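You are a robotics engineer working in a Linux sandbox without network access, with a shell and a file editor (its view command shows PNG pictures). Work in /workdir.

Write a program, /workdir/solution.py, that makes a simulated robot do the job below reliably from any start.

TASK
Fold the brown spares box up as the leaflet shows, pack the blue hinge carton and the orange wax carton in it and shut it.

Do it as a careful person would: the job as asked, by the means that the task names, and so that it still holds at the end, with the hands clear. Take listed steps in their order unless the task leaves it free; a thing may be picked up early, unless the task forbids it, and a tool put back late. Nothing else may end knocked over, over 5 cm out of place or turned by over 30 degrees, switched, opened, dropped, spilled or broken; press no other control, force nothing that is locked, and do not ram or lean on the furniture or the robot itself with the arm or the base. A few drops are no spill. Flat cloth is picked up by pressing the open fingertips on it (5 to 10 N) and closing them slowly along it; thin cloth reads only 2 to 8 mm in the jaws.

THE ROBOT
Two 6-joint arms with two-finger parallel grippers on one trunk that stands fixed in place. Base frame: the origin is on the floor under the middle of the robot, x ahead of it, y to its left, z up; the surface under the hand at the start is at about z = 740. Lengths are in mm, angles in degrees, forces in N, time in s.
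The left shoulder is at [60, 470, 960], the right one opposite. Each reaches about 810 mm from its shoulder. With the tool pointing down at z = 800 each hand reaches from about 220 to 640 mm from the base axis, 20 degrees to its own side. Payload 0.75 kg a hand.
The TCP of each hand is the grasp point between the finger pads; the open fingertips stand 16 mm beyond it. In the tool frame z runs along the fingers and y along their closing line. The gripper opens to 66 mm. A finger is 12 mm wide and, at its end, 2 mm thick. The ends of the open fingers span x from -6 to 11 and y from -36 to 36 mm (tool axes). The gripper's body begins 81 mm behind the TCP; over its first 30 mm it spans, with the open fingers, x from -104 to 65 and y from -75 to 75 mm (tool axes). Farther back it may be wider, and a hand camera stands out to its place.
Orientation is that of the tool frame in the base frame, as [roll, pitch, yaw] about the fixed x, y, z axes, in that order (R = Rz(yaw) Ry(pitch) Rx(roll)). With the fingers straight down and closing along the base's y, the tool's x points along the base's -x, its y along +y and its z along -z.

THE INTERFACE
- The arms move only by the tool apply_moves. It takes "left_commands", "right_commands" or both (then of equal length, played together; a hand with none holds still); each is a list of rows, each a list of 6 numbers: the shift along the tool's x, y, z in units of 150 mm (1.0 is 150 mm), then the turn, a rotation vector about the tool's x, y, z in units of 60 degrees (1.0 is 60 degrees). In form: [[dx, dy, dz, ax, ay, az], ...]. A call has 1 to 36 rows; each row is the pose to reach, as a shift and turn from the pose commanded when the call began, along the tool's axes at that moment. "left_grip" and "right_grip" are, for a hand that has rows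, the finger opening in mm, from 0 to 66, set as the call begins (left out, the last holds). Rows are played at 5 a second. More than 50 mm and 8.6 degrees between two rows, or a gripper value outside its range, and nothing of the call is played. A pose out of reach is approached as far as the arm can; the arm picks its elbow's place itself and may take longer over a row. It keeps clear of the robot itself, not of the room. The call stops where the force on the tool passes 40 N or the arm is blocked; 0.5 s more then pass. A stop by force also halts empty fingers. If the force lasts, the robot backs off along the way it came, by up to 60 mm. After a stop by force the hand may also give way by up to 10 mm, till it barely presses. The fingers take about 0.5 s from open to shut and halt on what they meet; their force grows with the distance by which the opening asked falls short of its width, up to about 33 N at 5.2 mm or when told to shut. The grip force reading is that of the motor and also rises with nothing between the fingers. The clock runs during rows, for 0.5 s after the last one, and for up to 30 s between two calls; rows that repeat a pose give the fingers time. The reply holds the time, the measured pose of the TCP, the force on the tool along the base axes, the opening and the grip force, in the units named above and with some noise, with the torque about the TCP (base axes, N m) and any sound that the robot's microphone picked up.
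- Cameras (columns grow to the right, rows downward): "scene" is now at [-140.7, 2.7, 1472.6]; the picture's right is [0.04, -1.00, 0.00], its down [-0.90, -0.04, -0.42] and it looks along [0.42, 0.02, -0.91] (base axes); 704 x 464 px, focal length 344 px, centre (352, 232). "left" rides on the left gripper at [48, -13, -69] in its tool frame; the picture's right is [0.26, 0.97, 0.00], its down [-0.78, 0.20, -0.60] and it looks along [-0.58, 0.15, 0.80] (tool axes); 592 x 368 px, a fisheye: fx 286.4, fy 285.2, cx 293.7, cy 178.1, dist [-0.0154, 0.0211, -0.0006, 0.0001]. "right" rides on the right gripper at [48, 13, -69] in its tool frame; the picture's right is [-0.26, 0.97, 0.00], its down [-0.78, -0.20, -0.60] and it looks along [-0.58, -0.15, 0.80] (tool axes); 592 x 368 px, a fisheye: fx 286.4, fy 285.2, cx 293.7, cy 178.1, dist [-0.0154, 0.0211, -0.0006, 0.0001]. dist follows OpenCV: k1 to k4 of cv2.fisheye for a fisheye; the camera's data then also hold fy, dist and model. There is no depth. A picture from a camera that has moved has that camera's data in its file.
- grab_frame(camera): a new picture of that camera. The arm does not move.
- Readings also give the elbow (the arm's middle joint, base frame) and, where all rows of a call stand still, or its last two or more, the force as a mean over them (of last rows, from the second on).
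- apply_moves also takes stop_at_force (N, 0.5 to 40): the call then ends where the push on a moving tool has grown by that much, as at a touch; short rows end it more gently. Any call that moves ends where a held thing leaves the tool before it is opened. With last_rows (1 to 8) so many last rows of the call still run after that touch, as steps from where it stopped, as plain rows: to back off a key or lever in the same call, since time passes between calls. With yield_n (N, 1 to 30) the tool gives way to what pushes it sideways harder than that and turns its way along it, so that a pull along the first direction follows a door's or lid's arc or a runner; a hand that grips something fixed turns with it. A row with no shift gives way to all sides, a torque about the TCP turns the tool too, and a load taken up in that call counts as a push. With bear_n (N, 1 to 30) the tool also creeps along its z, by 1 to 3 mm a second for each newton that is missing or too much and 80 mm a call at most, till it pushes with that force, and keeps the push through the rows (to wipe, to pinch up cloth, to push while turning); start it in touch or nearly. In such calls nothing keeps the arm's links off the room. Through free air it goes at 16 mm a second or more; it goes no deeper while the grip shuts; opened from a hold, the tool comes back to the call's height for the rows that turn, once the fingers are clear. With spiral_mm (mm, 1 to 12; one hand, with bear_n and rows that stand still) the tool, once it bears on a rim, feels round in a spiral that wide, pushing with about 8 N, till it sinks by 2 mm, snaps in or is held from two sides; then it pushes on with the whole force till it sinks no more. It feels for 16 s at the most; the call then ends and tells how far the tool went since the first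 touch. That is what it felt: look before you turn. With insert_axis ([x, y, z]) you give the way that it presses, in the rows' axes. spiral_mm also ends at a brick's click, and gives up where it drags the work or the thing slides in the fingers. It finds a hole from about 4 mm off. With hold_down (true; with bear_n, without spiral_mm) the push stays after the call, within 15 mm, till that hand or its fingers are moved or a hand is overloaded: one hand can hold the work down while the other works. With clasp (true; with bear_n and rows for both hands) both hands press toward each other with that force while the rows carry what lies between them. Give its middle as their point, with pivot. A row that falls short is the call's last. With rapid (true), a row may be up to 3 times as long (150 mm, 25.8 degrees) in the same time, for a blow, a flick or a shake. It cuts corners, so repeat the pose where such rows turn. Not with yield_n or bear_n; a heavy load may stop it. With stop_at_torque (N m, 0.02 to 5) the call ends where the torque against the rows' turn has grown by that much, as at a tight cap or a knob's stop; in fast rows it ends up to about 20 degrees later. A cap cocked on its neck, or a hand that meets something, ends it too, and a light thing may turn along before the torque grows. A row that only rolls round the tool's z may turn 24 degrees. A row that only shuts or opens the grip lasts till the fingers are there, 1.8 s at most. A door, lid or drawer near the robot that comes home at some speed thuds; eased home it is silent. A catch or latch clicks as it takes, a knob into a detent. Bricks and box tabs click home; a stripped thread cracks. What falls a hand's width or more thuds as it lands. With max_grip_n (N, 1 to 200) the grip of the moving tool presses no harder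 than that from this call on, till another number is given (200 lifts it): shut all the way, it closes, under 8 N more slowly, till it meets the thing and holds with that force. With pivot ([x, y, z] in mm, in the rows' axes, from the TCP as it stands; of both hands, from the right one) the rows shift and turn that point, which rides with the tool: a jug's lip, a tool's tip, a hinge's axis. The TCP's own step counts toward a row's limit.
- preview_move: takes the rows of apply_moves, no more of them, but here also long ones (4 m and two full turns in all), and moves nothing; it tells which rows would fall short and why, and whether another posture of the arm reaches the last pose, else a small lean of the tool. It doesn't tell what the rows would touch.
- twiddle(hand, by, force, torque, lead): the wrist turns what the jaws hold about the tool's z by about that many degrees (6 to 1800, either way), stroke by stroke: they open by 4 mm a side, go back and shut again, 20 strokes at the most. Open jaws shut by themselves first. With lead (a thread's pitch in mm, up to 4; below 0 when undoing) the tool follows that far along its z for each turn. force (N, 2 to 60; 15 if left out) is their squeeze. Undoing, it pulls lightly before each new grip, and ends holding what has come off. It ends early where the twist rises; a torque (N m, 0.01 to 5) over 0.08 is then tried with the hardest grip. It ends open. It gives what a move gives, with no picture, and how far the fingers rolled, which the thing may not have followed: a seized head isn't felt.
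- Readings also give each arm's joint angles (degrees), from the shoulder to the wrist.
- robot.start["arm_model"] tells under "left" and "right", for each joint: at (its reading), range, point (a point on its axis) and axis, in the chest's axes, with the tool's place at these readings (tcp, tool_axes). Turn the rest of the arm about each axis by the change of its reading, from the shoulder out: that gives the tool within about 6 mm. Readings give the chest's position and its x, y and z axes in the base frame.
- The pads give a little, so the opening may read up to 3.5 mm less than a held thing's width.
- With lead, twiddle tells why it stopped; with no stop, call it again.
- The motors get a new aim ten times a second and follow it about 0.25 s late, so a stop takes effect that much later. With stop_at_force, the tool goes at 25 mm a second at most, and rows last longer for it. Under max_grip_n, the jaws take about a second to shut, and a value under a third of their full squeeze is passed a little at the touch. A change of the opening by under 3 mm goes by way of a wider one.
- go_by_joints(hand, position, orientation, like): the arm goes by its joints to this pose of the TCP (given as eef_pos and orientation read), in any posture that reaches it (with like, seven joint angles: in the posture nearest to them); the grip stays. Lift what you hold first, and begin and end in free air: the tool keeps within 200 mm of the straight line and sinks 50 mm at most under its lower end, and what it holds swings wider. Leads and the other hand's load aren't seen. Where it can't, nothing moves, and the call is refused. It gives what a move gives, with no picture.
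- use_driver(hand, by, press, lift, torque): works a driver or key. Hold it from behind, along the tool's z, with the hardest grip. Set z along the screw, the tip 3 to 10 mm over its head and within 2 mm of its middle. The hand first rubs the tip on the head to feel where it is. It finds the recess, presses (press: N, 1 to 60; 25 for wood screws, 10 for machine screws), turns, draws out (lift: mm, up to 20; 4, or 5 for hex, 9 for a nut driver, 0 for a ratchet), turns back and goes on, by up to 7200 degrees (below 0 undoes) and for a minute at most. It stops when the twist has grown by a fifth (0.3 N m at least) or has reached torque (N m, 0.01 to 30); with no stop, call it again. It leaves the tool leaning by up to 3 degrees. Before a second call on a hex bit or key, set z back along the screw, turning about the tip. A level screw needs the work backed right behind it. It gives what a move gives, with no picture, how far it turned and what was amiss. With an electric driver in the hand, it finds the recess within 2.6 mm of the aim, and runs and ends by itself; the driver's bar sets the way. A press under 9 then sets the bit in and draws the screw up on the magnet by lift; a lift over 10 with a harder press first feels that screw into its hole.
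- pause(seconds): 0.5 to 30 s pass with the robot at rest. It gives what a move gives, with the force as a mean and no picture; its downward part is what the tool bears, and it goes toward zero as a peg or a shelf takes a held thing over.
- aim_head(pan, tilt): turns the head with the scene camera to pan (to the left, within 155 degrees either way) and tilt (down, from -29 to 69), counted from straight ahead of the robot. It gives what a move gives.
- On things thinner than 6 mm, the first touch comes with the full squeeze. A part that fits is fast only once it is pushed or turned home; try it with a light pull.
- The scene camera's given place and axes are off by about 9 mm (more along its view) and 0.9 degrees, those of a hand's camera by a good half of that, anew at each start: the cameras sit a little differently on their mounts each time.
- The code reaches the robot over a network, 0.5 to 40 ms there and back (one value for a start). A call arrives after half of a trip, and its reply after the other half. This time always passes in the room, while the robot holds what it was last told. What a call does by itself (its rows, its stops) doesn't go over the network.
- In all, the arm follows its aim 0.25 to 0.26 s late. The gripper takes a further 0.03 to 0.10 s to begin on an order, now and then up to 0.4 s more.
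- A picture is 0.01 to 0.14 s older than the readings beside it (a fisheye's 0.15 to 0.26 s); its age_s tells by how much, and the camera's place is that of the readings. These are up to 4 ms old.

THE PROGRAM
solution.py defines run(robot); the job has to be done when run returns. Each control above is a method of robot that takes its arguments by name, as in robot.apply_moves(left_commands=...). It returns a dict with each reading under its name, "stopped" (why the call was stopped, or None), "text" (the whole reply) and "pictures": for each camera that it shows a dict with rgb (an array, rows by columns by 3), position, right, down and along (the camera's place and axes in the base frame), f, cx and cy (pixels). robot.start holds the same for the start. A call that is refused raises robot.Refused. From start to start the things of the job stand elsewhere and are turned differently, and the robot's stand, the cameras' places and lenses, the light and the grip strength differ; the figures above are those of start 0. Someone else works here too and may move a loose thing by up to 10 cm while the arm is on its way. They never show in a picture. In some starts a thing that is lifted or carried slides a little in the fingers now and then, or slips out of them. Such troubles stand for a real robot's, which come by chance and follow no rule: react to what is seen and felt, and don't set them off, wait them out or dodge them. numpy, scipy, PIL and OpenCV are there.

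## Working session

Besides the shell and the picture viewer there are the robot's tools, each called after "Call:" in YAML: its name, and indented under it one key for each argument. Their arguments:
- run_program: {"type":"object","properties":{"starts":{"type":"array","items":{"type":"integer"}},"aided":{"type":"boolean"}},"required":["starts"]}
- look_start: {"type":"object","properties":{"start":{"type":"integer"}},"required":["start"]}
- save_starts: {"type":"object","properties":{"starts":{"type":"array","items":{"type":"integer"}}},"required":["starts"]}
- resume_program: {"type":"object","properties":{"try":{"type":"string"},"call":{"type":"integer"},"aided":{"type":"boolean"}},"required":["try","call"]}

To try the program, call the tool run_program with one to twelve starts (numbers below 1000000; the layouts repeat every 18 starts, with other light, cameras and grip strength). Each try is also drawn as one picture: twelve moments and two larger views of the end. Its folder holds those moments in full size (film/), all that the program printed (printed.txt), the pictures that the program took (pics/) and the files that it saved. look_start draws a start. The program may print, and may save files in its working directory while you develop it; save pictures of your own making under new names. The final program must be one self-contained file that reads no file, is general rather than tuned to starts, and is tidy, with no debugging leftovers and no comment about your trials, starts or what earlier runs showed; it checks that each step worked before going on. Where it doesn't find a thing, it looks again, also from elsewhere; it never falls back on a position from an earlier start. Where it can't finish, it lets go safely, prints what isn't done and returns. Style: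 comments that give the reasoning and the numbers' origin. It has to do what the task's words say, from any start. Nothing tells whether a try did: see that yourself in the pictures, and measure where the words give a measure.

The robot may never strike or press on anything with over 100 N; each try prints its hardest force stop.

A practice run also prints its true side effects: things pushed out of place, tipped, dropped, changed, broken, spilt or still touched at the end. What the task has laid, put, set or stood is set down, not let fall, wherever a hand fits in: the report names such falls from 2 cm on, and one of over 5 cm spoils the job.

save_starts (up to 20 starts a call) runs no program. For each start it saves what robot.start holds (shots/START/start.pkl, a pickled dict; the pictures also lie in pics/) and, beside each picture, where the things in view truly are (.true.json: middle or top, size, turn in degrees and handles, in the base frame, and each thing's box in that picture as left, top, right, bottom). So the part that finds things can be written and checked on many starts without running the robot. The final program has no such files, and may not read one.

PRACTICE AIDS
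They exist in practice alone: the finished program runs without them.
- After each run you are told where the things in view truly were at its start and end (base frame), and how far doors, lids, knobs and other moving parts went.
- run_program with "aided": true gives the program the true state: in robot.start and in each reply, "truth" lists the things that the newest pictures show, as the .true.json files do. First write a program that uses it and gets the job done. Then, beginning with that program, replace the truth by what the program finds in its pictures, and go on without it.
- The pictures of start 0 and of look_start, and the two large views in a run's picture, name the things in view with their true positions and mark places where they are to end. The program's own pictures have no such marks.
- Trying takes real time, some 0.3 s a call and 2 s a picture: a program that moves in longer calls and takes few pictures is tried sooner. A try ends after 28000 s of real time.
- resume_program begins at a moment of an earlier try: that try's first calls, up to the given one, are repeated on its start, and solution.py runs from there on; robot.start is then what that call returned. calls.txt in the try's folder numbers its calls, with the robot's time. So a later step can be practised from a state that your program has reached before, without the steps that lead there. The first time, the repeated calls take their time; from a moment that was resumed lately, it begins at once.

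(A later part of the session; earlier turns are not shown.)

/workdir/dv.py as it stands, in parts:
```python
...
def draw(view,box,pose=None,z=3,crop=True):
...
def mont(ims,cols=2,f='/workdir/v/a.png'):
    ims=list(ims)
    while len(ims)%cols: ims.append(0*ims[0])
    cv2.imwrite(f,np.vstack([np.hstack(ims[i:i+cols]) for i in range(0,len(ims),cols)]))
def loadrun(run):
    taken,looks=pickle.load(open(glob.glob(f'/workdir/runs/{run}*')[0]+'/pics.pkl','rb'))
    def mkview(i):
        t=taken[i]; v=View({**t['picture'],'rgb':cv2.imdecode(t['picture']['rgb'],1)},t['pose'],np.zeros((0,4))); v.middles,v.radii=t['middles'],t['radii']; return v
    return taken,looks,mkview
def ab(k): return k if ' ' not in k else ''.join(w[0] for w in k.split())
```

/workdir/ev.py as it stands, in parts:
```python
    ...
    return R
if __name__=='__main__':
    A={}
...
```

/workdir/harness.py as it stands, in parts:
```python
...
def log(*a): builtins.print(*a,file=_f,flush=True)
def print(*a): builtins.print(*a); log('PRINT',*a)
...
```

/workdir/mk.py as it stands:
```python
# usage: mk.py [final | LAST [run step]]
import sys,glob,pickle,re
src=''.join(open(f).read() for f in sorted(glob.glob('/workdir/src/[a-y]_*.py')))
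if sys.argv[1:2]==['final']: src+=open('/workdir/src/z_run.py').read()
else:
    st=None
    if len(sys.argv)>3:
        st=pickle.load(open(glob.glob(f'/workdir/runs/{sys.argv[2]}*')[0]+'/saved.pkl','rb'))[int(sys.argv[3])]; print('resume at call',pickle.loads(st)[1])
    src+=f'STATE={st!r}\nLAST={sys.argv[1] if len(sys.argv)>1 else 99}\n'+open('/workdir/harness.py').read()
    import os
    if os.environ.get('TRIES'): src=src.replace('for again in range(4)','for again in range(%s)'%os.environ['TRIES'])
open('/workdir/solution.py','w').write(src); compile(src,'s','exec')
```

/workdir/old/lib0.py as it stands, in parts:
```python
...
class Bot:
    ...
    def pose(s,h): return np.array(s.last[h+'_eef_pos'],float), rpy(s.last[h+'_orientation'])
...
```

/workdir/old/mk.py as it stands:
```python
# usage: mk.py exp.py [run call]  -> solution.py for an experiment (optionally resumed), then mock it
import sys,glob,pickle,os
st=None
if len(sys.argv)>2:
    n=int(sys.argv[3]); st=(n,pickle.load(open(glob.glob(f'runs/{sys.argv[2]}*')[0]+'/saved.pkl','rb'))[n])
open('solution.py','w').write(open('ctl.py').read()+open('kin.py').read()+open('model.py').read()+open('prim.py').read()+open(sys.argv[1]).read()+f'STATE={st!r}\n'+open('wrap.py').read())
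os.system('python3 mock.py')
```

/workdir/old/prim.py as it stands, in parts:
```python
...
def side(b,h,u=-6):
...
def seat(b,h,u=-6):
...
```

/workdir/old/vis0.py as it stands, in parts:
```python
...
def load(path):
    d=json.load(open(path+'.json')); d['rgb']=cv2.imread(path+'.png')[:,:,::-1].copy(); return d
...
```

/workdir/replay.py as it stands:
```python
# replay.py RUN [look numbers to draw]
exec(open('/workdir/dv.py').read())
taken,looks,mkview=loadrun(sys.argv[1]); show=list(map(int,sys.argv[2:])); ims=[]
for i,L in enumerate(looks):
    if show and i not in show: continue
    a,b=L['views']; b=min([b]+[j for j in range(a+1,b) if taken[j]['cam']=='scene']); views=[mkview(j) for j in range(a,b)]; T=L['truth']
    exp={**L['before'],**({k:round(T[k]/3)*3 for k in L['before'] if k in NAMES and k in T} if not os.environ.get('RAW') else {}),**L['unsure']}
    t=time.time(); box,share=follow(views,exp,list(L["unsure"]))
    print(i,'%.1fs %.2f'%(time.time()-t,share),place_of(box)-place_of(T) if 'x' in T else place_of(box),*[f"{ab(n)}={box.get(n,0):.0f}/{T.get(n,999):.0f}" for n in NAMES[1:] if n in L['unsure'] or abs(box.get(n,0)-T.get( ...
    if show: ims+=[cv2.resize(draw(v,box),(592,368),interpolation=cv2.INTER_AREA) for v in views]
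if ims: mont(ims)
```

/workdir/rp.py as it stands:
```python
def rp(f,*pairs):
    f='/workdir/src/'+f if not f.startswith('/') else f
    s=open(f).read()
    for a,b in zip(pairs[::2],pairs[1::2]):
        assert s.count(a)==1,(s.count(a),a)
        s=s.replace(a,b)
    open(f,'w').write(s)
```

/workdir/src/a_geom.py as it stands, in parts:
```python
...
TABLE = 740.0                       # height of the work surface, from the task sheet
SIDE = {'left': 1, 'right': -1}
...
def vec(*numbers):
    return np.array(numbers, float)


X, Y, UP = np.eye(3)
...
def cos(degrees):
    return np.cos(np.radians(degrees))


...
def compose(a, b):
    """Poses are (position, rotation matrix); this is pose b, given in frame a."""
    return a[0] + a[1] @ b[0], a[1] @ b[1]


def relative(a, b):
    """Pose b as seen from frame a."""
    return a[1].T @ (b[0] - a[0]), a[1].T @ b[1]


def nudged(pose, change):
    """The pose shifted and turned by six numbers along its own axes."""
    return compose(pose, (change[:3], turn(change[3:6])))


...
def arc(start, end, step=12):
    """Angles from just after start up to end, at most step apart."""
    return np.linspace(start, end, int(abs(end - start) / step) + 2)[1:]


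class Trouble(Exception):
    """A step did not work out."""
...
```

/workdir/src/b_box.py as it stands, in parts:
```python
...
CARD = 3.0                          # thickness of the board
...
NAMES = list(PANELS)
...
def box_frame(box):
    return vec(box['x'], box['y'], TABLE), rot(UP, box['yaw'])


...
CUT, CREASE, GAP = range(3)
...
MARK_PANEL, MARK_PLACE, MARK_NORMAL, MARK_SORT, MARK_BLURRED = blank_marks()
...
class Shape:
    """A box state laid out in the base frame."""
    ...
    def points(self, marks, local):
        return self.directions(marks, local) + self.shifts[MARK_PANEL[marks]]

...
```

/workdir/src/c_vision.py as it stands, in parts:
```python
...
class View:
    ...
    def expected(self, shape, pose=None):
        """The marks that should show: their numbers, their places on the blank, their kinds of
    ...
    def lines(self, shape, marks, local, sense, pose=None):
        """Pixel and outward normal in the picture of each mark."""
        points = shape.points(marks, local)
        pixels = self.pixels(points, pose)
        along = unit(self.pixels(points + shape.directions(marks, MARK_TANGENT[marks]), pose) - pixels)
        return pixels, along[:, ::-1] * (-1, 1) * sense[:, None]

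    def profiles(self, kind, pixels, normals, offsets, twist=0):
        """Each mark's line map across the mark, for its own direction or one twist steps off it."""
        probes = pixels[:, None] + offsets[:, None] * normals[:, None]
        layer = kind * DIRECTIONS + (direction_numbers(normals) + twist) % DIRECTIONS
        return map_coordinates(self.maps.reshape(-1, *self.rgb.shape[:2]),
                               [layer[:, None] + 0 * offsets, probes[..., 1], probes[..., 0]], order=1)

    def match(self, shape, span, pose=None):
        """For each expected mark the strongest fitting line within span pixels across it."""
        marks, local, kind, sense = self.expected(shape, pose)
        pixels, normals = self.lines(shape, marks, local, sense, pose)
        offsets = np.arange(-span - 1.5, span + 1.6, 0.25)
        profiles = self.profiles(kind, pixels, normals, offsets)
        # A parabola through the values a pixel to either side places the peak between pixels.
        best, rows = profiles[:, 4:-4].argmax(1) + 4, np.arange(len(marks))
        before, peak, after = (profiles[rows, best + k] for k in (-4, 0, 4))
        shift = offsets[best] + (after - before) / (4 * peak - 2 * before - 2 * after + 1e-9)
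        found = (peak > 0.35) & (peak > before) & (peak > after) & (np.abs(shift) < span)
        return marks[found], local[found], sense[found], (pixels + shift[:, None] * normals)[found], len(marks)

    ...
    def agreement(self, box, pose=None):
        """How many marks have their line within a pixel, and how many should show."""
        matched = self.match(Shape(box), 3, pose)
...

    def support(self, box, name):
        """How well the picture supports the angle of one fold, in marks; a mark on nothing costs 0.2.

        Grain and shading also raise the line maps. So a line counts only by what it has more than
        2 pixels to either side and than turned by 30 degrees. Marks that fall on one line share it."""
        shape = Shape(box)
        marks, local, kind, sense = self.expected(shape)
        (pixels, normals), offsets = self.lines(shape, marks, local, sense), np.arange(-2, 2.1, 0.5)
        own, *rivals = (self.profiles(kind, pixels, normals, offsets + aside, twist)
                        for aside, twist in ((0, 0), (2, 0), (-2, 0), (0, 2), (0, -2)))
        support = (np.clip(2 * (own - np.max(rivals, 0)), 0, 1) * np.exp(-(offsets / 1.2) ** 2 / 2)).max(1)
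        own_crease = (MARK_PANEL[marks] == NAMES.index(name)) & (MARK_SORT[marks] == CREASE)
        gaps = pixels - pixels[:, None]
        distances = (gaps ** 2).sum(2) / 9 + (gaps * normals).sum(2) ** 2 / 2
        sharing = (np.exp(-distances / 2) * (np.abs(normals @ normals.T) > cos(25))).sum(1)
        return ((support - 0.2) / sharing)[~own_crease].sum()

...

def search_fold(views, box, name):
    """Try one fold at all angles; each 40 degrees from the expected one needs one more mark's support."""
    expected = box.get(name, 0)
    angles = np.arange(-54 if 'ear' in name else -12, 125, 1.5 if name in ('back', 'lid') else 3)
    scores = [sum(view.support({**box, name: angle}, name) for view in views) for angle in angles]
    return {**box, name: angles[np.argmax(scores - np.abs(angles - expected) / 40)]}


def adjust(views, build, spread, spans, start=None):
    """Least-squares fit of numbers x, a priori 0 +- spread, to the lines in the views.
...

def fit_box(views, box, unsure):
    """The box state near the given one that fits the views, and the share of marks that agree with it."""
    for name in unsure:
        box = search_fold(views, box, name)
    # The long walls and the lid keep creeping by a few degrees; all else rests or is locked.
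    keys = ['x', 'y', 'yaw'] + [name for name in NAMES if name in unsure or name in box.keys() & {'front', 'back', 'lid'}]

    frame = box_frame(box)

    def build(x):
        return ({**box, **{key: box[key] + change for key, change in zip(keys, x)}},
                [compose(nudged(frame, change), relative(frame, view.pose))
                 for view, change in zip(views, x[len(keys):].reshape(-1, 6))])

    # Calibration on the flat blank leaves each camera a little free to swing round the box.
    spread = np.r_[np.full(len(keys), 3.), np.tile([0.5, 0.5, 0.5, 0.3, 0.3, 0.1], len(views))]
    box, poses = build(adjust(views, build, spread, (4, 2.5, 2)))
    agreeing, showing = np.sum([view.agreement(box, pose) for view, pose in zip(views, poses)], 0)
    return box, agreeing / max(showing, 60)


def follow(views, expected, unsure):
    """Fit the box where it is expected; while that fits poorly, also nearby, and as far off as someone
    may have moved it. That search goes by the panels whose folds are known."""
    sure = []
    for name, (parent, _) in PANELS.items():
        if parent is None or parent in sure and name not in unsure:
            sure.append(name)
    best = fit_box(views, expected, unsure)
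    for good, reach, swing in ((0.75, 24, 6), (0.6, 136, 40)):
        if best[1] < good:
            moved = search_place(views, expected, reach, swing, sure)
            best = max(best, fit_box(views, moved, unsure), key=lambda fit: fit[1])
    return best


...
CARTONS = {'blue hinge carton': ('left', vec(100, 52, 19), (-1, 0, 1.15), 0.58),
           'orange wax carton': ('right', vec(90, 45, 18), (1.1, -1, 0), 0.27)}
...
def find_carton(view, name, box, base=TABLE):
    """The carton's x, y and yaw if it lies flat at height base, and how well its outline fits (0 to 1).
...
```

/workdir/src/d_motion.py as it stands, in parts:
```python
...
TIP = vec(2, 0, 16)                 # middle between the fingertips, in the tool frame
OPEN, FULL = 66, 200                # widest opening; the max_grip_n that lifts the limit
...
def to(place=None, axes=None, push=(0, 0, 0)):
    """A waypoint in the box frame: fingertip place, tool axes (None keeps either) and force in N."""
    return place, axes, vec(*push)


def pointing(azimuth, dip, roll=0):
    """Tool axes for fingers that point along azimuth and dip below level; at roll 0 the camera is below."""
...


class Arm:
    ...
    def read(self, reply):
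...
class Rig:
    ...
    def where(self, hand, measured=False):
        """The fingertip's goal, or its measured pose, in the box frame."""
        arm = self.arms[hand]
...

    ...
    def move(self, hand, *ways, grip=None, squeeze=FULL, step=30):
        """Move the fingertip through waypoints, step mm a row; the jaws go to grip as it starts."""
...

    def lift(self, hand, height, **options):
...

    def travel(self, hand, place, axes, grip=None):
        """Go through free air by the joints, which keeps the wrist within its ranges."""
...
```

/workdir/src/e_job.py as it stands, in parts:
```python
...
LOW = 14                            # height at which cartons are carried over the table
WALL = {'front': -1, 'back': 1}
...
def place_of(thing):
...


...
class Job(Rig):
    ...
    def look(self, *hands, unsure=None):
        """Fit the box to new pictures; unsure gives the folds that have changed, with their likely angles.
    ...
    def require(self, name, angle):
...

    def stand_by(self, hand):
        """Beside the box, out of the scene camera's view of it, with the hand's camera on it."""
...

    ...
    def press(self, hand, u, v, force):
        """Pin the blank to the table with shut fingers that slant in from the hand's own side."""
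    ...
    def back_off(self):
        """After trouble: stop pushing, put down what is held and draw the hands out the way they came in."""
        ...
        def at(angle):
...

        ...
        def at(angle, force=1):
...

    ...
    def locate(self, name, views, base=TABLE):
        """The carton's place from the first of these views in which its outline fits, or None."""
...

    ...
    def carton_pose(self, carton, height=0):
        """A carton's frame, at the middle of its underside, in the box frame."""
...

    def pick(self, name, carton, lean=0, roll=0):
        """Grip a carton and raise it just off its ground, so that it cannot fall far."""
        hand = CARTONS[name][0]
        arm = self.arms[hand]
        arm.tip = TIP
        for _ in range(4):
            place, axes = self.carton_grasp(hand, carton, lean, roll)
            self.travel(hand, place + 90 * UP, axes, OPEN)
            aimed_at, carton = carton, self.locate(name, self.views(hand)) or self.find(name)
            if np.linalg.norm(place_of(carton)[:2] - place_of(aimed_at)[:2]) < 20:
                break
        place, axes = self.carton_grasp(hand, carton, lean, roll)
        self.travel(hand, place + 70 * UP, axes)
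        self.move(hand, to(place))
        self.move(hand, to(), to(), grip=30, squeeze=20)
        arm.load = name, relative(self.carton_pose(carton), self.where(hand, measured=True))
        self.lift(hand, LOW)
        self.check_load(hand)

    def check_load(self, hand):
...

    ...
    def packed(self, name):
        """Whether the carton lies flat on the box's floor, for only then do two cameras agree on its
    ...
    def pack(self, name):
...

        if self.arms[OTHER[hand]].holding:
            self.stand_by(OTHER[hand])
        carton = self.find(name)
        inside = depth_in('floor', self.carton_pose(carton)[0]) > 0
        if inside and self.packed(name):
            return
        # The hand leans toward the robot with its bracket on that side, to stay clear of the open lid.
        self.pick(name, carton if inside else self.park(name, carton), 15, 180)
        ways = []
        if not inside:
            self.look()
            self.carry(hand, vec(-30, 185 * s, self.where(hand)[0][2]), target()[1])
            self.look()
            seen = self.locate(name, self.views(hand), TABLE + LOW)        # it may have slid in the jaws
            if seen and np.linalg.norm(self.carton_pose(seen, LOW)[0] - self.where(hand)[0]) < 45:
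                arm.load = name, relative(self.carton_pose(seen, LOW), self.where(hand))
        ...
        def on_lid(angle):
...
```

```bash
cd /workdir && cat > cv.py <<'E'
# cv.py RUN look name ... : support curves; draws the true state
exec(open('/workdir/dv.py').read()); ims=[]
for run,li,nm in zip(*[iter(sys.argv[1:])]*3):
    taken,looks,mk=loadrun(run); L=looks[int(li)]; T=L['truth']; name=[n for n in NAMES if ab(n)==nm][0]
    a,b=L['views']; b=min([b]+[j for j in range(a+1,b) if taken[j]['cam']=='scene']); views=[mk(j) for j in range(a,b)]
    box={**L['after'],**{k:T[k] for k in NAMES if k in T}}; box=fit_box(views,box,[])[0]; A=np.arange(-54,125,6)
    print(run,li,name,T[name],place_of(L['before'])-place_of(box)); print('A',*['%3d'%a for a in A])
    for B in (box,{**L['before'],**L['unsure']}):
        for v in views: print(' ',*['%3d'%round(max(v.support({**B,name:a+d},name) for d in (0,3))-v.support({**B,name:T[name]},name)) for a in A])
    ims+=[cv2.resize(draw(v,box),(592,368),interpolation=cv2.INTER_AREA) for v in views]
mont(ims)
E
python3 cv.py 060_start1 16 rbe 055 6 rfe 060_start2 33 lid
```

```text
060_start1 16 right back ear -43.4 [-1.2 -0.1 -0.3]
A -54 -48 -42 -36 -30 -24 -18 -12  -6   0   6  12  18  24  30  36  42  48  54  60  66  72  78  84  90  96 102 108 114 120
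   -1   0   0  -1  -1  -1  -1  -1  -1  -1  -1  -1  -1  -1  -1  -1  -1  -1  -2  -2  -1  -1  -1   0   1   1   0  -1  -2  -2
    0   0   0   0   1   0  -1  -2  -2  -1  -2  -2  -2  -2  -1  -1  -2  -2  -3  -3  -3  -3  -3  -3  -2  -3  -4  -4  -4  -5
    0   0   0  -1  -1  -1  -1  -1  -1  -1  -1  -1  -1  -1  -1  -1  -1  -1  -2  -2  -1  -1  -1   0   1   1   0  -1  -2  -2
    0   0   0   0   0  -1  -2  -3  -3  -3  -3  -3  -3  -3  -2  -1  -3  -4  -4  -4  -4  -4  -4  -3  -3  -4  -5  -5  -5  -6
055 6 right front ear 81.2 [-0.3  0.1  0.1]
A -54 -48 -42 -36 -30 -24 -18 -12  -6   0   6  12  18  24  30  36  42  48  54  60  66  72  78  84  90  96 102 108 114 120
   -2  -2  -2  -1  -1  -1  -1   1   1   0  -1  -2  -2  -2  -1  -2  -1  -1  -1  -1   0   0   0  -1  -1  -2  -2  -1  -1  -1
    0   0   1   1   0   0   1   2   2   1   0   0   0   0   0   0   0   1   1   0   1   1   0   1   1   1   1   1   1   1
   -2  -2  -2  -2  -2  -1  -1   1   1   0  -1  -2  -2  -2  -2  -2  -2  -2  -2  -1   0   0   0  -1  -1  -2  -2  -2  -1  -1
    1   0   1   1   0   0   1   2   2   1   0   0   0   0   0   0   0   1   0   0   1   1   0   1   1   1   1   1   1   1
060_start2 33 lid 0.1 [-0.1 -0.5  0.2]
A -54 -48 -42 -36 -30 -24 -18 -12  -6   0   6  12  18  24  30  36  42  48  54  60  66  72  78  84  90  96 102 108 114 120
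  -11 -11 -11 -11  -9  -8  -9  -8  -4   0  -1 -10 -12 -14 -16 -17 -22 -29 -22 -24 -34 -34 -34 -37 -30 -32 -30 -23 -21 -21
  -21 -22 -25 -24 -22 -23 -21 -19  -7   0 -14 -20 -24 -25 -23 -23 -22 -21 -20 -21 -21 -22 -20 -19 -20 -21 -21 -21 -21 -21
   -8  -8  -8  -7  -5  -4  -4  -2  -3  10   5  -5  -5  -8 -11 -12 -19 -24 -22 -18 -27 -28 -28 -31 -26 -26 -28 -19 -18 -16
  -15 -15 -19 -19 -17 -17 -16 -14  -8   5  -2 -13 -17 -20 -19 -18 -17 -16 -15 -16 -16 -17 -15 -14 -15 -16 -16 -16 -16 -16
```

View /workdir/v/a.png

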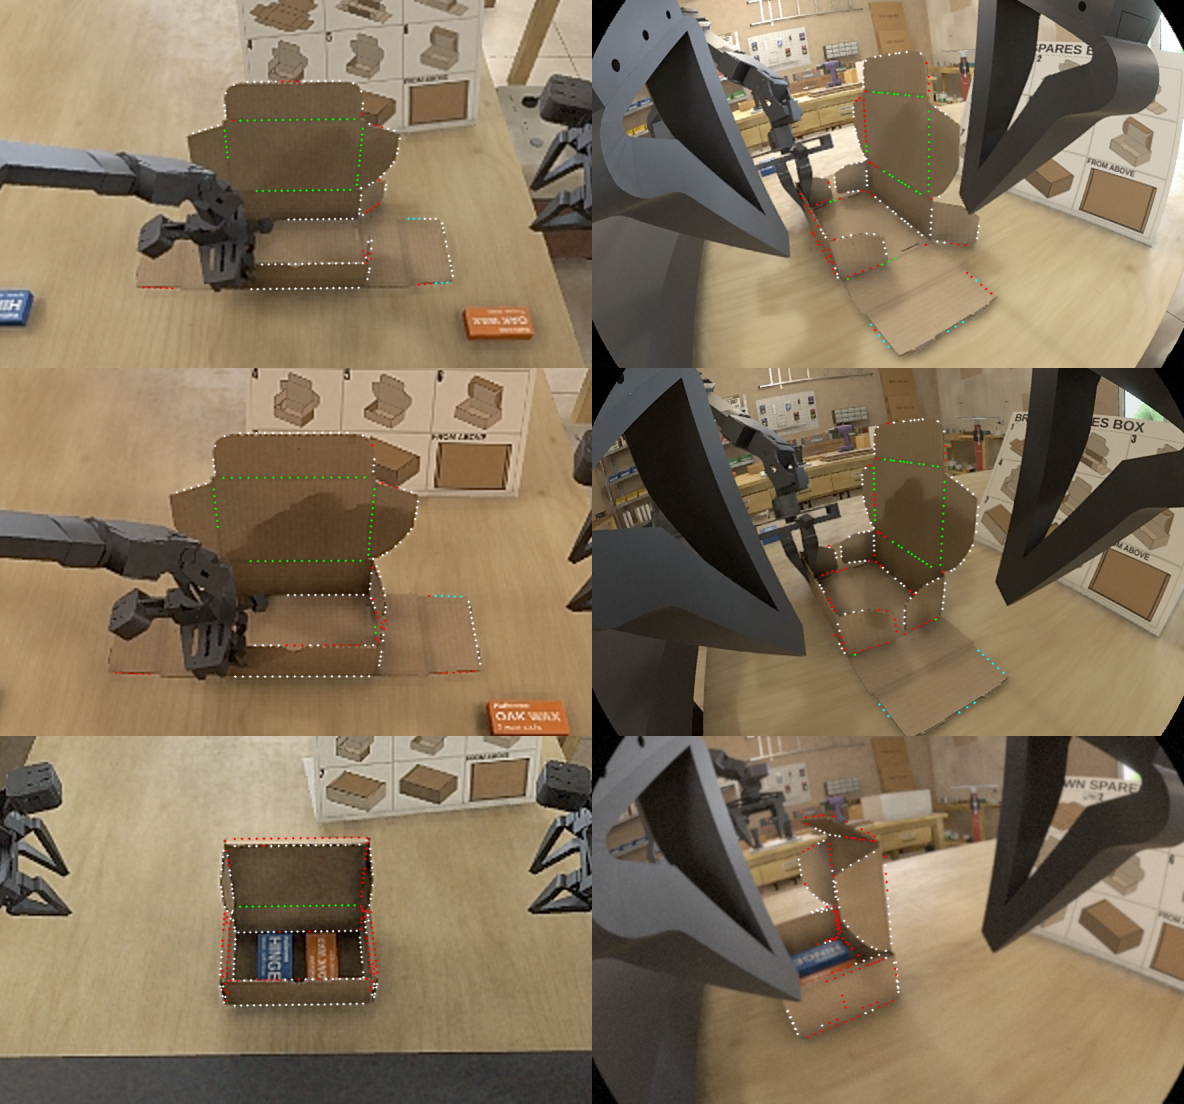

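```bash
cd /workdir && python3 - <<'E'
from rp import rp
s=open('src/c_vision.py').read()
a=s.index('def fit_box('); b=s.index('def follow(')
s=s[:a]+'''def refine(views, box, folds, spans):
    """Fit the box's place and these folds; gives the box state and each view's camera pose."""
    keys, frame = ['x', 'y', 'yaw', *folds], box_frame(box)

    def build(x):
        return ({**box, **{key: box[key] + change for key, change in zip(keys, x)}},
                [compose(nudged(frame, change), relative(frame, view.pose))
                 for view, change in zip(views, x[len(keys):].reshape(-1, 6))])

    # Calibration on the flat blank leaves each camera a little free to swing round the box.
    spread = np.r_[np.full(len(keys), 3.), np.tile([0.5, 0.5, 0.5, 0.3, 0.3, 0.1], len(views))]
    return build(adjust(views, build, spread, spans))


def fit_box(views, box, unsure):
    """The box state near the given one that fits the views, and the share of marks that agree with it."""
    box, poses = refine(views, box, [], (4,))
    for name in unsure:
        box = search_fold(views, poses, box, name)
    # The long walls and the lid keep creeping by a few degrees; all else rests or is locked.
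    creeping = [name for name in ('front', 'back', 'lid') if name in box and name not in unsure]
    box, poses = refine(views, box, unsure + creeping, (4, 2.5, 2))
    agreeing, showing = np.sum([view.agreement(box, pose) for view, pose in zip(views, poses)], 0)
    return box, agreeing / max(showing, 60)


'''+s[b:]
open('src/c_vision.py','w').write(s)
rp('c_vision.py',
'def support(self, box, name):','def support(self, box, name, pose):',
'''        marks, local, kind, sense = self.expected(shape)
        (pixels, normals), offsets = self.lines(shape, marks, local, sense), np.arange(-2, 2.1, 0.5)''',
'''        marks, local, kind, sense = self.expected(shape, pose)
        (pixels, normals), offsets = self.lines(shape, marks, local, sense, pose), np.arange(-2, 2.1, 0.5)''',
'def search_fold(views, box, name):','def search_fold(views, poses, box, name):',
"np.arange(-54 if 'ear' in name","np.arange(-72 if 'ear' in name",
'''    scores = [sum(view.support({**box, name: angle}, name) for view in views) for angle in angles]''',
'''    scores = [sum(view.support({**box, name: angle}, name, pose) for view, pose in zip(views, poses))
              for angle in angles]''')
rp('/workdir/cv.py',"v.support({**B,name:a+d},name)","v.support({**B,name:a+d},name,None)","v.support({**B,name:T[name]},name)","v.support({**B,name:T[name]},name,None)")
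E
cat > t2.py <<'E'
# t2.py RUN... : stores line profiles for all angles of each unsure fold -> /tmp/f_RUN.pkl
exec(open('dv.py').read())
from multiprocessing import Pool
cv2.setNumThreads(1)
def feats(v,box,pose):
    sh=Shape(box); marks,local,kind,sense=v.expected(sh,pose); px,n=v.lines(sh,marks,local,sense,pose)
    P=[v.profiles(kind,px,n,np.arange(-6,6.1,.5),k) for k in (0,-2,2)]
    gaps = px - px[:, None]; d = (gaps ** 2).sum(2) / 9 + (gaps * n).sum(2) ** 2 / 2
    return marks,kind,np.array(P,np.float16),(np.exp(-d / 2) * (np.abs(n @ n.T) > cos(25))).sum(1)
def one(run):
    taken,looks,mk=loadrun(run); out=[]
    for li,L in enumerate(looks):
        T=L['truth']
        if not L['unsure'] or len(L['unsure'])>6: continue
        views=[mk(j) for j in viewsof(taken,L)]
        box,poses=refine(views,{**L['after'],**{k:T[k] for k in NAMES if k in T and k in L['unsure']}},[],(3,))
        for name in L['unsure']:
            if name not in T or name in('back','front','lid') or ('ear' in name and 3<T[name]<20): continue
            A=np.arange(-72 if 'ear' in name else -12,125,3.)
            out.append((run,li,name,T[name],A,[[feats(v,{**box,name:t},p) for v,p in zip(views,poses)] for t in A]))
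    pickle.dump(out,open(f'/tmp/f_{run}.pkl','wb'))
if __name__=='__main__': Pool(2).map(one,sys.argv[1:],1)
E
cat >> dv.py <<'E'
def viewsof(taken,L):
    a,b=L['views']; sc=[j for j in range(a,b) if taken[j]['cam']=='scene']; return range(a,sc[1] if len(sc)>1 else b)
E
python3 - <<'E'
import re
for f in ('ev.py','replay.py','cv.py'):
    s=open('/workdir/'+f).read()
    s,n=re.subn(r"a,b=L\['views'\]; b=min\(.*?'scene'\]\); views=\[(mk\w*)\(j\) for j in range\(a,b\)\]",r"views=[\1(j) for j in viewsof(taken,L)]",s); print(n); open('/workdir/'+f,'w').write(s)
E
rm /tmp/f1.pkl /tmp/f2.pkl; time python3 t2.py 060_start1 060_start2 055 059
cat > t3.py <<'E'
exec(open('dv.py').read())
D=sum((pickle.load(open(f,'rb')) for f in sorted(glob.glob('/tmp/f_%s*.pkl'%(sys.argv[1] if sys.argv[1:] else '')))),[]); off=np.arange(-2,2.1,.5)
def sup(P,kind,sig,ori,unit_,side,d,how):
    P=P.astype(np.float32); c=P[0]; w=lambda k:c[:,8+k:17+k]
    r=np.maximum(side*how([w(-2*d),w(2*d)],0),ori*np.maximum(P[1],P[2])[:,8:17])
    return (np.clip((w(0)-r)/unit_,0,1)*np.exp(-(off/sig)**2/2)).max(1)
def ev(sig,ori,unit_,side,d,how,cost,sh,show=False):
    M=[]
    for run,li,name,t,A,F in D:
        k=NAMES.index(name); S=np.array([sum(((sup(P,kind,sig,ori,unit_,side,d,how)-cost)/s**sh*~((MARK_PANEL[m]==k)&(MARK_SORT[m]==CREASE))).sum() for m,kind,P,s in f) for f in F])
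        far=S[abs(A-t)>15]; m=(S[abs(A-t)<=7].max()-far.max())/far.std(); M.append(m)
        if show and (m<.5 or abs(A[S.argmax()]-t)>7): print(run,li,ab(name),round(t),round(A[S.argmax()]),round(m,1),end=' | ')
    M=np.array(M); print((sig,ori,unit_,side,d,how.__name__,cost,sh),len(M),(M<0).sum(),np.percentile(M,[5,15,50]).round(2).tolist())
if __name__=='__main__':
  for a in [(1.2,1,.5,1,2,np.max,.2,0),(1.2,1,.5,1,2,np.max,.2,1),(1.2,1,.5,1,3,np.max,.2,1),(1.2,1,.5,1,4,np.max,.2,1),(1.2,1,.5,1,3,np.mean,.25,1),(1.2,1,.5,0,3,np.mean,.25,1),(1.2,0,.8,1,3,np.mean,.25,1),(1.2,0,.8,1,4,np.max,.2,1),(1.2,1,.25,1,3,np.max,.25,1),(1.2,.7,.5,1,3,np.max,.25,1),(1.2,1,1,1,3,np.max,.1,1)]: ev(*a)
E
time python3 t3.py
```

```text
1
1
1
(1.2, 1, 0.5, 1, 2, 'max', 0.2, 0) 89 6 [-0.17, 0.87, 2.64]
(1.2, 1, 0.5, 1, 2, 'max', 0.2, 1) 89 8 [-0.2, 0.93, 3.52]
(1.2, 1, 0.5, 1, 3, 'max', 0.2, 1) 89 9 [-0.26, 0.71, 3.26]
(1.2, 1, 0.5, 1, 4, 'max', 0.2, 1) 89 9 [-0.2, 0.63, 3.08]
(1.2, 1, 0.5, 1, 3, 'mean', 0.25, 1) 89 9 [-0.19, 0.77, 2.99]
(1.2, 1, 0.5, 0, 3, 'mean', 0.25, 1) 89 8 [-0.17, 0.62, 2.41]
(1.2, 0, 0.8, 1, 3, 'mean', 0.25, 1) 89 9 [-0.78, 0.63, 2.05]
(1.2, 0, 0.8, 1, 4, 'max', 0.2, 1) 89 9 [-0.68, 0.44, 1.95]
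(1.2, 1, 0.25, 1, 3, 'max', 0.25, 1) 89 9 [-0.21, 0.66, 2.77]
(1.2, 0.7, 0.5, 1, 3, 'max', 0.25, 1) 89 8 [-0.36, 0.65, 2.32]
(1.2, 1, 1, 1, 3, 'max', 0.1, 1) 89 8 [-0.42, 0.68, 3.52]
real	0m41.832s
user	1m20.363s
sys	0m2.051s

real	0m7.728s
user	0m7.762s
sys	0m0.164s
```

```bash
cd /workdir && python3 - <<'E'
from rp import rp
rp('a_geom.py','from functools import partial\n','from contextlib import suppress\nfrom functools import partial\n')
rp('e_job.py',
'''    def look(self, *hands, unsure=None):
''','''    def look(self, *hands, unsure=None, closely=False):
''',
'''        for cameras in (hands, SIDE):
            box, share = follow(self.views('scene', *cameras), expected, list(unsure))
''','''        for close, cameras in ((self.close_views(*hands) if closely else [], hands), ([], SIDE)):
            box, share = follow(close + self.views('scene', *cameras), expected, list(unsure))
''',
'''    def hover(self, hand, place, axes, grip, unsure=None):
''','''    def close_views(self, hand):
        """Two views of the hand's side of the box; from afar an ear hardly stands out against the board."""
        s, views = SIDE[hand], []
        for place, azimuth in ((vec(-90, 165 * s, 105), -55), (vec(-15, 160 * s, 115), -90)):
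            self.travel(hand, place, pointing(azimuth * s, 73), OPEN)
            views += self.views(hand)
        self.stand_by(hand)
        return views

    def hover(self, hand, place, axes, grip, unsure=None):
''',
'''        self.travel(hand, *relative(box_frame(self.box), (vec(350, 290 * s, TABLE + 190), pointing(-75 * s, 62))), OPEN)
''','''        middle = Shape(self.box).points(slice(None), MARK_PLACE).mean(0)
        axes = pointing(-s * np.interp(middle[0], [350, 450], [92, 75]), 62)
        self.travel(hand, *relative(box_frame(self.box), (vec(350, 290 * s, TABLE + 190), axes)), OPEN)
''',
'''    def press(self, hand, u, v, force):
        """Pin the blank to the table with shut fingers that slant in from the hand's own side."""
        arm, place, ways = self.arms[hand], vec(u, v, CARD), []
''','''    def press(self, hand, u, v, force, height=CARD, dip=51):
        """Pin the box to the table with shut fingers that slant in from the hand's own side."""
        arm, place, ways = self.arms[hand], vec(u, v, height), []
''',
'''            arm.tip = vec(7.5, 0, 16)
            self.travel(hand, place + 70 * UP, pointing(-103 * SIDE[hand], 51), 0)
''','''            arm.tip, axes = vec(7.5, 0, 16), pointing(-103 * SIDE[hand], dip)
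            self.travel(hand, place + 40 * (UP - axes[:, 2]), axes, 0)
''',
'''        place = self.where(hand)[0]
        if arm.holding[0] == 'clamp':
''','''        place, axes = self.where(hand)
        if arm.holding[0] == 'clamp':
''',
'''to(place + 9 * UP), to(place + 70 * UP))
        arm.holding = None''','''to(place + 9 * UP), to(place + 40 * (UP - axes[:, 2])))
        arm.holding = None''',
'''        self.look(hand, unsure={ear: self.box.get(ear, 0) for ear in ears.values()})
        for wall, ear in ears.items():
            start = self.box[ear]
            if start > 68:
                continue
            arm.tip = TIP
''','''        self.look(hand, unsure={ear: self.box.get(ear, 0) for ear in ears.values()}, closely=True)
        for wall, ear in ears.items():
            # Folding a wall over bends its ears outward, by up to 45 degrees.
            arm.tip, start = TIP, min(self.box[ear], -42)
''',
'''        self.stand_by(hand)
        self.look(hand, unsure=dict.fromkeys(ears.values(), 80))
''','''        self.look(hand, unsure=dict.fromkeys(ears.values(), 80), closely=True)
''',
'''        self.box[top] = 35
''','''        self.box[top], self.clicks = 35, 0
''',
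'''        at, clicks = partial(self.on_side, hand), self.clicks
''','''        at = partial(self.on_side, hand)
''',
'''            if self.clicks >= clicks + 2:
''','''            if self.clicks >= 2:
''',
'''        self.stand_by(hand)
        self.box.update({top: 84''','''        self.stand_by(hand)
        if not self.clicks:
            raise Trouble('the tabs have not clicked home')
        self.box.update({top: 84''',
'''    def carry(self, hand, place, axes):
''','''    def check_seat(self, hand):
        """Look at a carton that is held just over the table, and note how it has slid along the jaws.
        One that has slid down hangs by the fingertips and has to be taken anew."""
        arm, (view,) = self.arms[hand], self.views(hand)
        name = arm.load[0]
        fits = {sunk: find_carton(view, name, self.box, TABLE + LOW - sunk) for sunk in (0, 4, 8, 12)}
        sunk = max(fits, key=lambda sunk: fits[sunk][1])
        carton, fit = fits[sunk]
        if fit < 0.8 or sunk > 4:
            raise Trouble(f'the {name} has slid in the jaws')
        arm.load = name, relative(self.carton_pose(carton, LOW - sunk), self.where(hand))

    def carry(self, hand, place, axes):
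''',
'''            seen = self.locate(name, self.views(hand), TABLE + LOW)        # it may have slid in the jaws
            if seen and np.linalg.norm(self.carton_pose(seen, LOW)[0] - self.where(hand)[0]) < 45:
                arm.load = name, relative(self.carton_pose(seen, LOW), self.where(hand))
''','''            self.check_seat(hand)
''',
'''        if inside and self.packed(name):
            return
''','',
'''        self.stand_by(hand)
        self.look(hand, unsure={name: self.box[name] for name in ('lid', 'flap')})
        arm.tip = vec(4, 22, 16)
        place, axes, _ = at(self.box['lid'], self.box['flap'], gap=12, back=self.box['back'])
        self.travel(hand, place + (0, -90, 30), axes, 44)
        self.move(hand, to(place))
        self.move(hand, at(14, self.box['flap'] + 10, 1.5, 2), at(22, 90, 1.5, 6), at(28, tucked, 1.5, 8), step=12)
        arm.tip = vec(4, 18.5, 16)
        self.move(hand, *[at(28, tucked, 1.5, 8)] * 2, grip=35)
        self.move(hand, at(28, tucked, 1.5))
        for begin, end in ((28, 60), (60, 75)):
            self.move(hand, *[at(lid, tucked, 2) for lid in arc(begin, end, 6)])
        # The flap's end is inside the front wall now; the finger on the lid does the rest.
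        arm.tip = vec(4, -18.5, 16)
''','''        for either in SIDE:
            self.stand_by(either)
        self.look(*SIDE, unsure={name: self.box[name] for name in ('lid', 'flap')})
        lid, flap = self.box['lid'], self.box['flap']
        if lid < 62:
            # While the lid is steep, pulling it would slide the box; so the other hand pins the left wall.
            self.press('left', -20, 105, 12, 66, 22)
            arm.tip = vec(4, 22, 16)
            place, axes, _ = at(lid, flap, gap=12, back=self.box['back'])
            self.travel(hand, place + (0, -90, 30), axes, 44)
            self.move(hand, to(place))
            self.move(hand, at(max(lid, 14), flap + 10, 1.5, 2), at(max(lid, 22), 90, 1.5, 6),
                      at(max(lid, 28), tucked, 1.5, 8), step=12)
            arm.tip, lid = vec(4, 18.5, 16), max(lid, 28)
            self.move(hand, *[at(lid, tucked, 1.5, 8)] * 2, grip=35)
            self.move(hand, at(lid, tucked, 1.5), *[at(angle, tucked, 2) for angle in arc(lid, max(lid, 42), 6)])
            self.stand_by('left')
            self.move(hand, *[at(angle, tucked, 2) for angle in arc(max(lid, 42), 75, 6)])
        else:
            self.travel(hand, on_lid(lid) + 50 * UP, pointing(90, 78), 35)
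        # The flap's end is inside the front wall now; the finger on the lid does the rest.
        arm.tip = vec(4, -18.5, 16)
''',
'''        self.require('lid', 85)
''','''        for name, angle in (('lid', 85), ('left wing', 45), ('right wing', 45)):
            self.require(name, angle)
''',
'''partial(self.fold_ears, hand), [f'{hand} {wall} ear' for wall in WALL])]''','''partial(self.fold_ears, hand), [])]''',
'''        for again in range(4):
            try:
                if again and step != self.survey:
''','''        for again in range(5):
            try:
                if again:
                    self.back_off()
                if again and step != self.survey:
''',
'''                self.back_off()
        self.stand_by('left')
''','''        with suppress(Trouble, self.robot.Refused):
            self.back_off()
            self.stand_by('left')
''')
rp('/workdir/mk.py',"'for again in range(4)'","'for again in range(5)'")
rp('/workdir/mock.py',"def look(s,*h,unsure=None,**k): s.box={**s.box,**(unsure or {})};","def check_seat(s,h): pass\n    def look(s,*h,unsure=None,closely=False): s.box={**s.box,**(unsure or {})}; closely and s.close_views(*h);")
rp('/workdir/harness.py',"    def calibrate(s,*a):","""    def check_seat(s,h):
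        name=s.arms[h].load[0]; v=s.view(h); t=s.robot.T.get(name); log('SEAT',name[:4],t and (t['centre'],t['yaw'],t['tilt']),['%.3f'%find_carton(v,name,s.box,TABLE+LOW-k)[1] for k in (0,4,8,12)]); Job.check_seat(s,h)
    def calibrate(s,*a):""")
E
python3 mock.py 99 3
cat > t.py <<'E'
exec(open('dv.py').read())
for run in ('060_start1','060_start2','059','058'):
    taken,looks,mk=loadrun(run)
    for i,t in enumerate(taken):
        if t['cam']=='scene': continue
        name=[n for n in CARTONS if CARTONS[n][0]==t['cam']][0]; T=[x for x in t['truth'] if x['name']==name]
        if T and np.linalg.norm(t['pose'][0]-T[0]['centre'])<125: print(run,i,name[:4],T[0]['centre'],T[0]['tilt'],['%.3f'%find_carton(mk(i),name,t['box'],TABLE+LOW-k)[1] for k in (-4,0,4,8,12)])
E
python3 t.py
```

```text
  70 l set_down:7 put_aside:6 park:7 f+-blue 4
  86 r set_down:7 put_aside:6 park:7 f--oran 4
  146 r travel:13 fold_back:18 d405-far -41 at [ 645. -296.  919.]
  147 r travel:13 fold_back:18 d405-far -33 at [ 633. -221.  870.] rail-far -17 f+-far -7 cam-far -23
  148 r travel:13 fold_back:18 cam-far -24 at [ 634. -227.  856.]
  149 r BYJ travel:16 fold_back:18 cam-far -24 at [ 634. -227.  856.]
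  150 r fold_back:19 cam-far -24 at [ 627. -141.  828.]
  151 r fold_back:22 cam-far -12 at [ 615. -146.  859.]
  152 r fold_back:23 cam-far -5 at [ 615. -146.  859.]
  192 l travel:13 fold_ears:21 rail-far -39 at [631. 320. 987.] d405-far -24 wrist-far -21
  193 l BYJ travel:16 fold_ears:21 rail-far -39 at [631. 320. 987.] d405-far -24 wrist-far -21
  194 l fold_ears:22 rail-far -39 at [631. 292. 932.] d405-far -23 wrist-far -21
  195 l fold_ears:24 rail-far -21 at [617. 228. 858.] d405-far -5 wrist-far -2
  234 r travel:13 fold_ears:21 rail-far -39 at [ 631. -320.  987.] d405-far -24 wrist-far -21
  235 r BYJ travel:16 fold_ears:21 rail-far -39 at [ 631. -320.  987.] d405-far -24 wrist-far -21
  236 r fold_ears:22 rail-far -39 at [ 631. -292.  932.] d405-far -23 wrist-far -21
  237 r fold_ears:24 rail-far -21 at [ 617. -228.  858.] d405-far -5 wrist-far -2
  269 r raise_side:17 HANDS 22
  282 r travel:13 stand_by:7 lock_side:24 f+-right inner 4
  307 l raise_side:17 HANDS 22
  320 l travel:13 stand_by:7 lock_side:24 f--left inner 4
  323 r let_go:6 stand_by:3 pack:10 f+-front 2 f+-right top 5 f+-right inner 5 f--front -1 f--right top 6 f--right inner 7
  324 r let_go:7 stand_by:3 pack:10 f+-right top 5 f+-right inner 5 f--front 7
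  339 l set_down:3 pack:25 f+-floor 8 f--floor 7
  340 l set_down:7 pack:25 f+-floor 8 f--blue 4 f--floor 7
  359 r set_down:3 pack:25 f+-floor 8 f--floor 8
  360 r set_down:7 pack:25 f+-oran 3 f+-floor 8 f--floor 8
  372 l clamp_front:10 fold_flap:3 f--blue 7
  373 l clamp_front:11 fold_flap:3 f--blue 18
  452 r travel:13 stand_by:7 shut_lid:40 f--flap -1 f--right wing -1
layout 3 454 calls 104 pics 895 s
060_start1 73 blue [400.0, 186.0, 764.0] 1 ['0.965', '0.978', '0.956', '0.922', '0.885']
060_start1 80 oran [401.0, -181.0, 762.0] 4 ['0.917', '0.963', '0.989', '0.971', '0.906']
060_start2 68 blue [407.0, 179.0, 751.0] 2 ['0.916', '0.937', '0.925', '0.961', '0.981']
060_start2 84 oran [405.0, -190.0, 763.0] 2 ['0.926', '0.993', '0.992', '0.943', '0.886']
059 10 oran [400.0, -178.0, 764.0] 2 ['0.000', '0.961', '0.997', '0.986', '0.968']
```

```bash
cd /workdir && python3 - <<'E'
from rp import rp
s=open('src/e_job.py').read()
a=s.index('    def check_seat('); b=s.index('    def carry(')
s=s[:a]+'''    def seat(self, hand, height):
        """Where the hand's camera sees the held carton, in the tool's axes; height is that of its underside."""
        name = self.arms[hand].load[0]
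        carton = self.locate(name, self.views(hand), TABLE + height)
        return relative(self.where(hand, measured=True), self.carton_pose(carton, height))[0] if carton else np.zeros(3)

'''+s[b:]
open('src/e_job.py','w').write(s)
rp('e_job.py',
'''        """Grip a carton and raise it just off its ground, so that it cannot fall far."""
''','''        """Grip a carton and raise it just off its ground; tells how it then sits in the jaws."""
''',
'''        self.lift(hand, LOW)
        self.check_load(hand)
''','''        seat = self.seat(hand, 0)
        self.lift(hand, LOW)
        self.check_load(hand)
        return seat
''',
'''        self.pick(name, carton if inside else''','''        seat = self.pick(name, carton if inside else''',
'''            self.check_seat(hand)
''','''            if np.linalg.norm(self.seat(hand, LOW) - seat) > 6:     # it may hang by the fingertips alone
                raise Trouble(f'the {name} has slid in the jaws')
''')
s=open('harness.py').read()
a=s.index('    def check_seat('); b=s.index('    def calibrate(')
s=s[:a]+"    def seat(s,*a): o=Job.seat(s,*a); log('SEAT',o); return o\n"+s[b:]
open('harness.py','w').write(s)
rp('/workdir/mock.py',"def check_seat(s,h): pass\n    ","")
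E
python3 mock.py 99 4 | tail -1; python3 mk.py 99
```

```text
layout 4 460 calls 110 pics 909 s
```

Call:
run_program:
  starts: [4,7]
  aided: true

```text
start 4: the program ran to its end; ended at 1273 s after 660 calls; force stops 0; side effects: none; picture: runs/061_start4/film.png
truly, at the start (base frame, mm): brown spares box middle [323.0, -35.0, 741.0], turned -83.0 degrees; blue hinge carton middle [309.0, 369.0, 749.0], turned -119.0 degrees; brown spares box inside top [327.0, -35.0, 743.0], turned -83.0 degrees; orange wax carton middle [487.0, -360.0, 749.0], turned 146.0 degrees; brown spares box right outer wall middle [339.0, -174.0, 741.0], turned to 0.0 degrees (shut 90.0, open 0.0); brown spares box right back ear middle [435.0, -158.0, 741.0], turned to 0.0 degrees (shut 90.0, open 0.0); brown spares box right wall top middle [344.0, -209.0, 741.0], turned to 0.0 degrees (shut 90.0, open 0.0); brown spares box right inner wall middle [348.0, -243.0, 741.0], turned to 0.0 degrees (shut 90.0, open 0.0); brown spares box back wall middle [421.0, -24.0, 741.0], turned to -0.0 degrees (shut 90.0, open 0.0); brown spares box right front ear middle [243.0, -180.0, 741.0], turned to -0.0 degrees (shut 90.0, open 0.0); brown spares box right lid wing middle [532.0, -132.0, 741.0], turned to 0.0 degrees (shut 90.0, open 0.0); brown spares box front wall middle [226.0, -47.0, 741.0], turned to 0.0 degrees (shut 90.0, open 0.0); brown spares box lid middle [516.0, -12.0, 741.0], turned to -0.0 degrees (shut 90.0, open 0.0); brown spares box left wall top middle [303.0, 139.0, 741.0], turned to 0.0 degrees (shut 90.0, open 0.0); brown spares box left outer wall middle [307.0, 104.0, 741.0], turned to 0.0 degrees (shut 90.0, open 0.0); brown spares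 box left inner wall middle [299.0, 173.0, 741.0], turned to 0.0 degrees (shut 90.0, open 0.0)
truly, at the end (base frame, mm): brown spares box middle [357.0, -14.0, 741.0], turned -83.0 degrees; blue hinge carton middle [357.0, 26.0, 752.0], turned -174.0 degrees; orange wax carton middle [365.0, -46.0, 752.0], turned -173.0 degrees; brown spares box right wall top middle [369.0, -119.0, 805.0], turned to 81.6 degrees (shut 90.0, open 0.0); brown spares box right lid wing middle [365.0, -111.0, 814.0], turned to 88.3 degrees (shut 90.0, open 0.0); brown spares box left wall top middle [345.0, 90.0, 805.0], turned to 84.0 degrees (shut 90.0, open 0.0); brown spares box left lid wing middle [343.0, 83.0, 814.0], turned to 88.3 degrees (shut 90.0, open 0.0); brown spares box right front ear middle [329.0, -123.0, 775.0], turned to 89.5 degrees (shut 90.0, open 0.0); brown spares box right outer wall middle [369.0, -122.0, 773.0], turned to 89.6 degrees (shut 90.0, open 0.0); brown spares box right inner wall middle [369.0, -115.0, 774.0], turned to 97.7 degrees (shut 90.0, open 0.0); brown spares box left outer wall middle [344.0, 94.0, 773.0], turned to 89.6 degrees (shut 90.0, open 0.0); brown spares box left inner wall middle [345.0, 87.0, 774.0], turned to 95.3 degrees (shut 90.0, open 0.0); brown spares box left front ear middle [305.0, 86.0, 775.0], turned to 89.8 degrees (shut 90.0, open 0.0); brown spares box tuck flap middle [285.0, -22.0, 878.0], turned to -3.8 degrees (shut 90.0, open 0.0); brown spares box lid middle [366.0, -13.0, 834.0], turned to 63.6 degrees (shut 90.0, open 0.0); brown spares box front wall middle [288.0, -22.0, 773.0], turned to 84.2 degrees (shut 90.0, open 0.0)
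truly, parts that move: brown spares box right outer wall turns from 90 (shut) to 0 (open) degrees: 0 at the start, -3.6 to 90.4 on the way, 89.6 at the end; brown spares box right back ear turns from 90 (shut) to 0 (open) degrees: 0 at the start, -78 to 144.8 on the way, 89.6 at the end; brown spares box right wall top turns from 90 (shut) to 0 (open) degrees: 0 at the start, -0.7 to 97 on the way, 81.6 at the end; brown spares box right inner wall turns from 90 (shut) to 0 (open) degrees: 0 at the start, 0 to 110.2 on the way, 97.7 at the end; brown spares box back wall turns from 90 (shut) to 0 (open) degrees: -0 at the start, -0.2 to 162.1 on the way, 91.2 at the end; brown spares box right front ear turns from 90 (shut) to 0 (open) degrees: -0 at the start, -42.7 to 146.9 on the way, 89.5 at the end; brown spares box right lid wing turns from 90 (shut) to 0 (open) degrees: 0 at the start, -17.6 to 156.7 on the way, 88.3 at the end; brown spares box front wall turns from 90 (shut) to 0 (open) degrees: 0 at the start, -0.5 to 150.5 on the way, 84.2 at the end
Trying to shut the lid: the lid fold stands at only 43 degrees
Trying to shut the lid: the lid fold stands at only 61 degrees
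Trying to shut the lid: the lid fold stands at only 58 degrees
Trying to shut the lid: the lid fold stands at only 59 degrees
Trying to shut the lid: the lid fold stands at only 62 degrees
gave up shut the lid

start 7: the program ran to its end; ended at 944 s after 518 calls; force stops 0; side effects: none; picture: runs/061_start7/film.png
truly, at the start (base frame, mm): brown spares box middle [357.0, 13.0, 741.0], turned -123.0 degrees; blue hinge carton middle [319.0, 422.0, 749.0], turned 35.0 degrees; brown spares box inside top [361.0, 11.0, 743.0], turned -123.0 degrees; orange wax carton middle [579.0, -344.0, 749.0], turned -177.0 degrees; brown spares box left front ear middle [350.0, 179.0, 741.0], turned to -0.0 degrees (shut 90.0, open 0.0); brown spares box left inner wall middle [472.0, 188.0, 741.0], turned to 0.0 degrees (shut 90.0, open 0.0); brown spares box left wall top middle [453.0, 159.0, 741.0], turned to 0.0 degrees (shut 90.0, open 0.0); brown spares box left outer wall middle [434.0, 130.0, 741.0], turned to 0.0 degrees (shut 90.0, open 0.0); brown spares box right outer wall middle [281.0, -104.0, 741.0], turned to 0.0 degrees (shut 90.0, open 0.0); brown spares box right back ear middle [364.0, -153.0, 741.0], turned to 0.0 degrees (shut 90.0, open 0.0); brown spares box right wall top middle [262.0, -133.0, 741.0], turned to 0.0 degrees (shut 90.0, open 0.0); brown spares box right inner wall middle [243.0, -162.0, 741.0], turned to 0.0 degrees (shut 90.0, open 0.0); brown spares box back wall middle [439.0, -41.0, 741.0], turned to -0.0 degrees (shut 90.0, open 0.0); brown spares box right front ear middle [203.0, -47.0, 741.0], turned to -0.0 degrees (shut 90.0, open 0.0); brown spares box right lid wing middle [455.0, -195.0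, 741.0], turned to 0.0 degrees (shut 90.0, open 0.0); brown spares box left back ear middle [512.0, 73.0, 741.0], turned to 0.0 degrees (shut 90.0, open 0.0)
truly, at the end (base frame, mm): brown spares box left wall top middle [354.0, 109.0, 805.0], turned to 85.5 degrees (shut 90.0, open 0.0); brown spares box right wall top middle [354.0, -102.0, 805.0], turned to 82.2 degrees (shut 90.0, open 0.0); brown spares box left outer wall middle [354.0, 112.0, 773.0], turned to 89.6 degrees (shut 90.0, open 0.0); brown spares box left inner wall middle [354.0, 105.0, 774.0], turned to 93.8 degrees (shut 90.0, open 0.0); brown spares box right outer wall middle [354.0, -105.0, 773.0], turned to 89.6 degrees (shut 90.0, open 0.0); brown spares box right inner wall middle [354.0, -98.0, 774.0], turned to 97.0 degrees (shut 90.0, open 0.0); brown spares box lid middle [355.0, 4.0, 802.0], turned to 90.8 degrees (shut 90.0, open 0.0); brown spares box front wall middle [287.0, 4.0, 773.0], turned to 89.1 degrees (shut 90.0, open 0.0)
truly, parts that move: brown spares box left front ear turns from 90 (shut) to 0 (open) degrees: -0 at the start, -50.4 to 148.5 on the way, 89.6 at the end; brown spares box left inner wall turns from 90 (shut) to 0 (open) degrees: 0 at the start, 0 to 109.7 on the way, 93.8 at the end; brown spares box left wall top turns from 90 (shut) to 0 (open) degrees: 0 at the start, -0.8 to 99 on the way, 85.5 at the end; brown spares box left outer wall turns from 90 (shut) to 0 (open) degrees: 0 at the start, -3.6 to 90.4 on the way, 89.6 at the end; brown spares box right outer wall turns from 90 (shut) to 0 (open) degrees: 0 at the start, -3.7 to 90.4 on the way, 89.6 at the end; brown spares box right back ear turns from 90 (shut) to 0 (open) degrees: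 0 at the start, -69.3 to 144.5 on the way, 89.6 at the end; brown spares box right wall top turns from 90 (shut) to 0 (open) degrees: 0 at the start, -0.9 to 98.8 on the way, 82.2 at the end; brown spares box right inner wall turns from 90 (shut) to 0 (open) degrees: 0 at the start, 0 to 109.7 on the way, 97 at the end
Trying to start the front wall: the front fold stands at only 2 degrees
DONE
```

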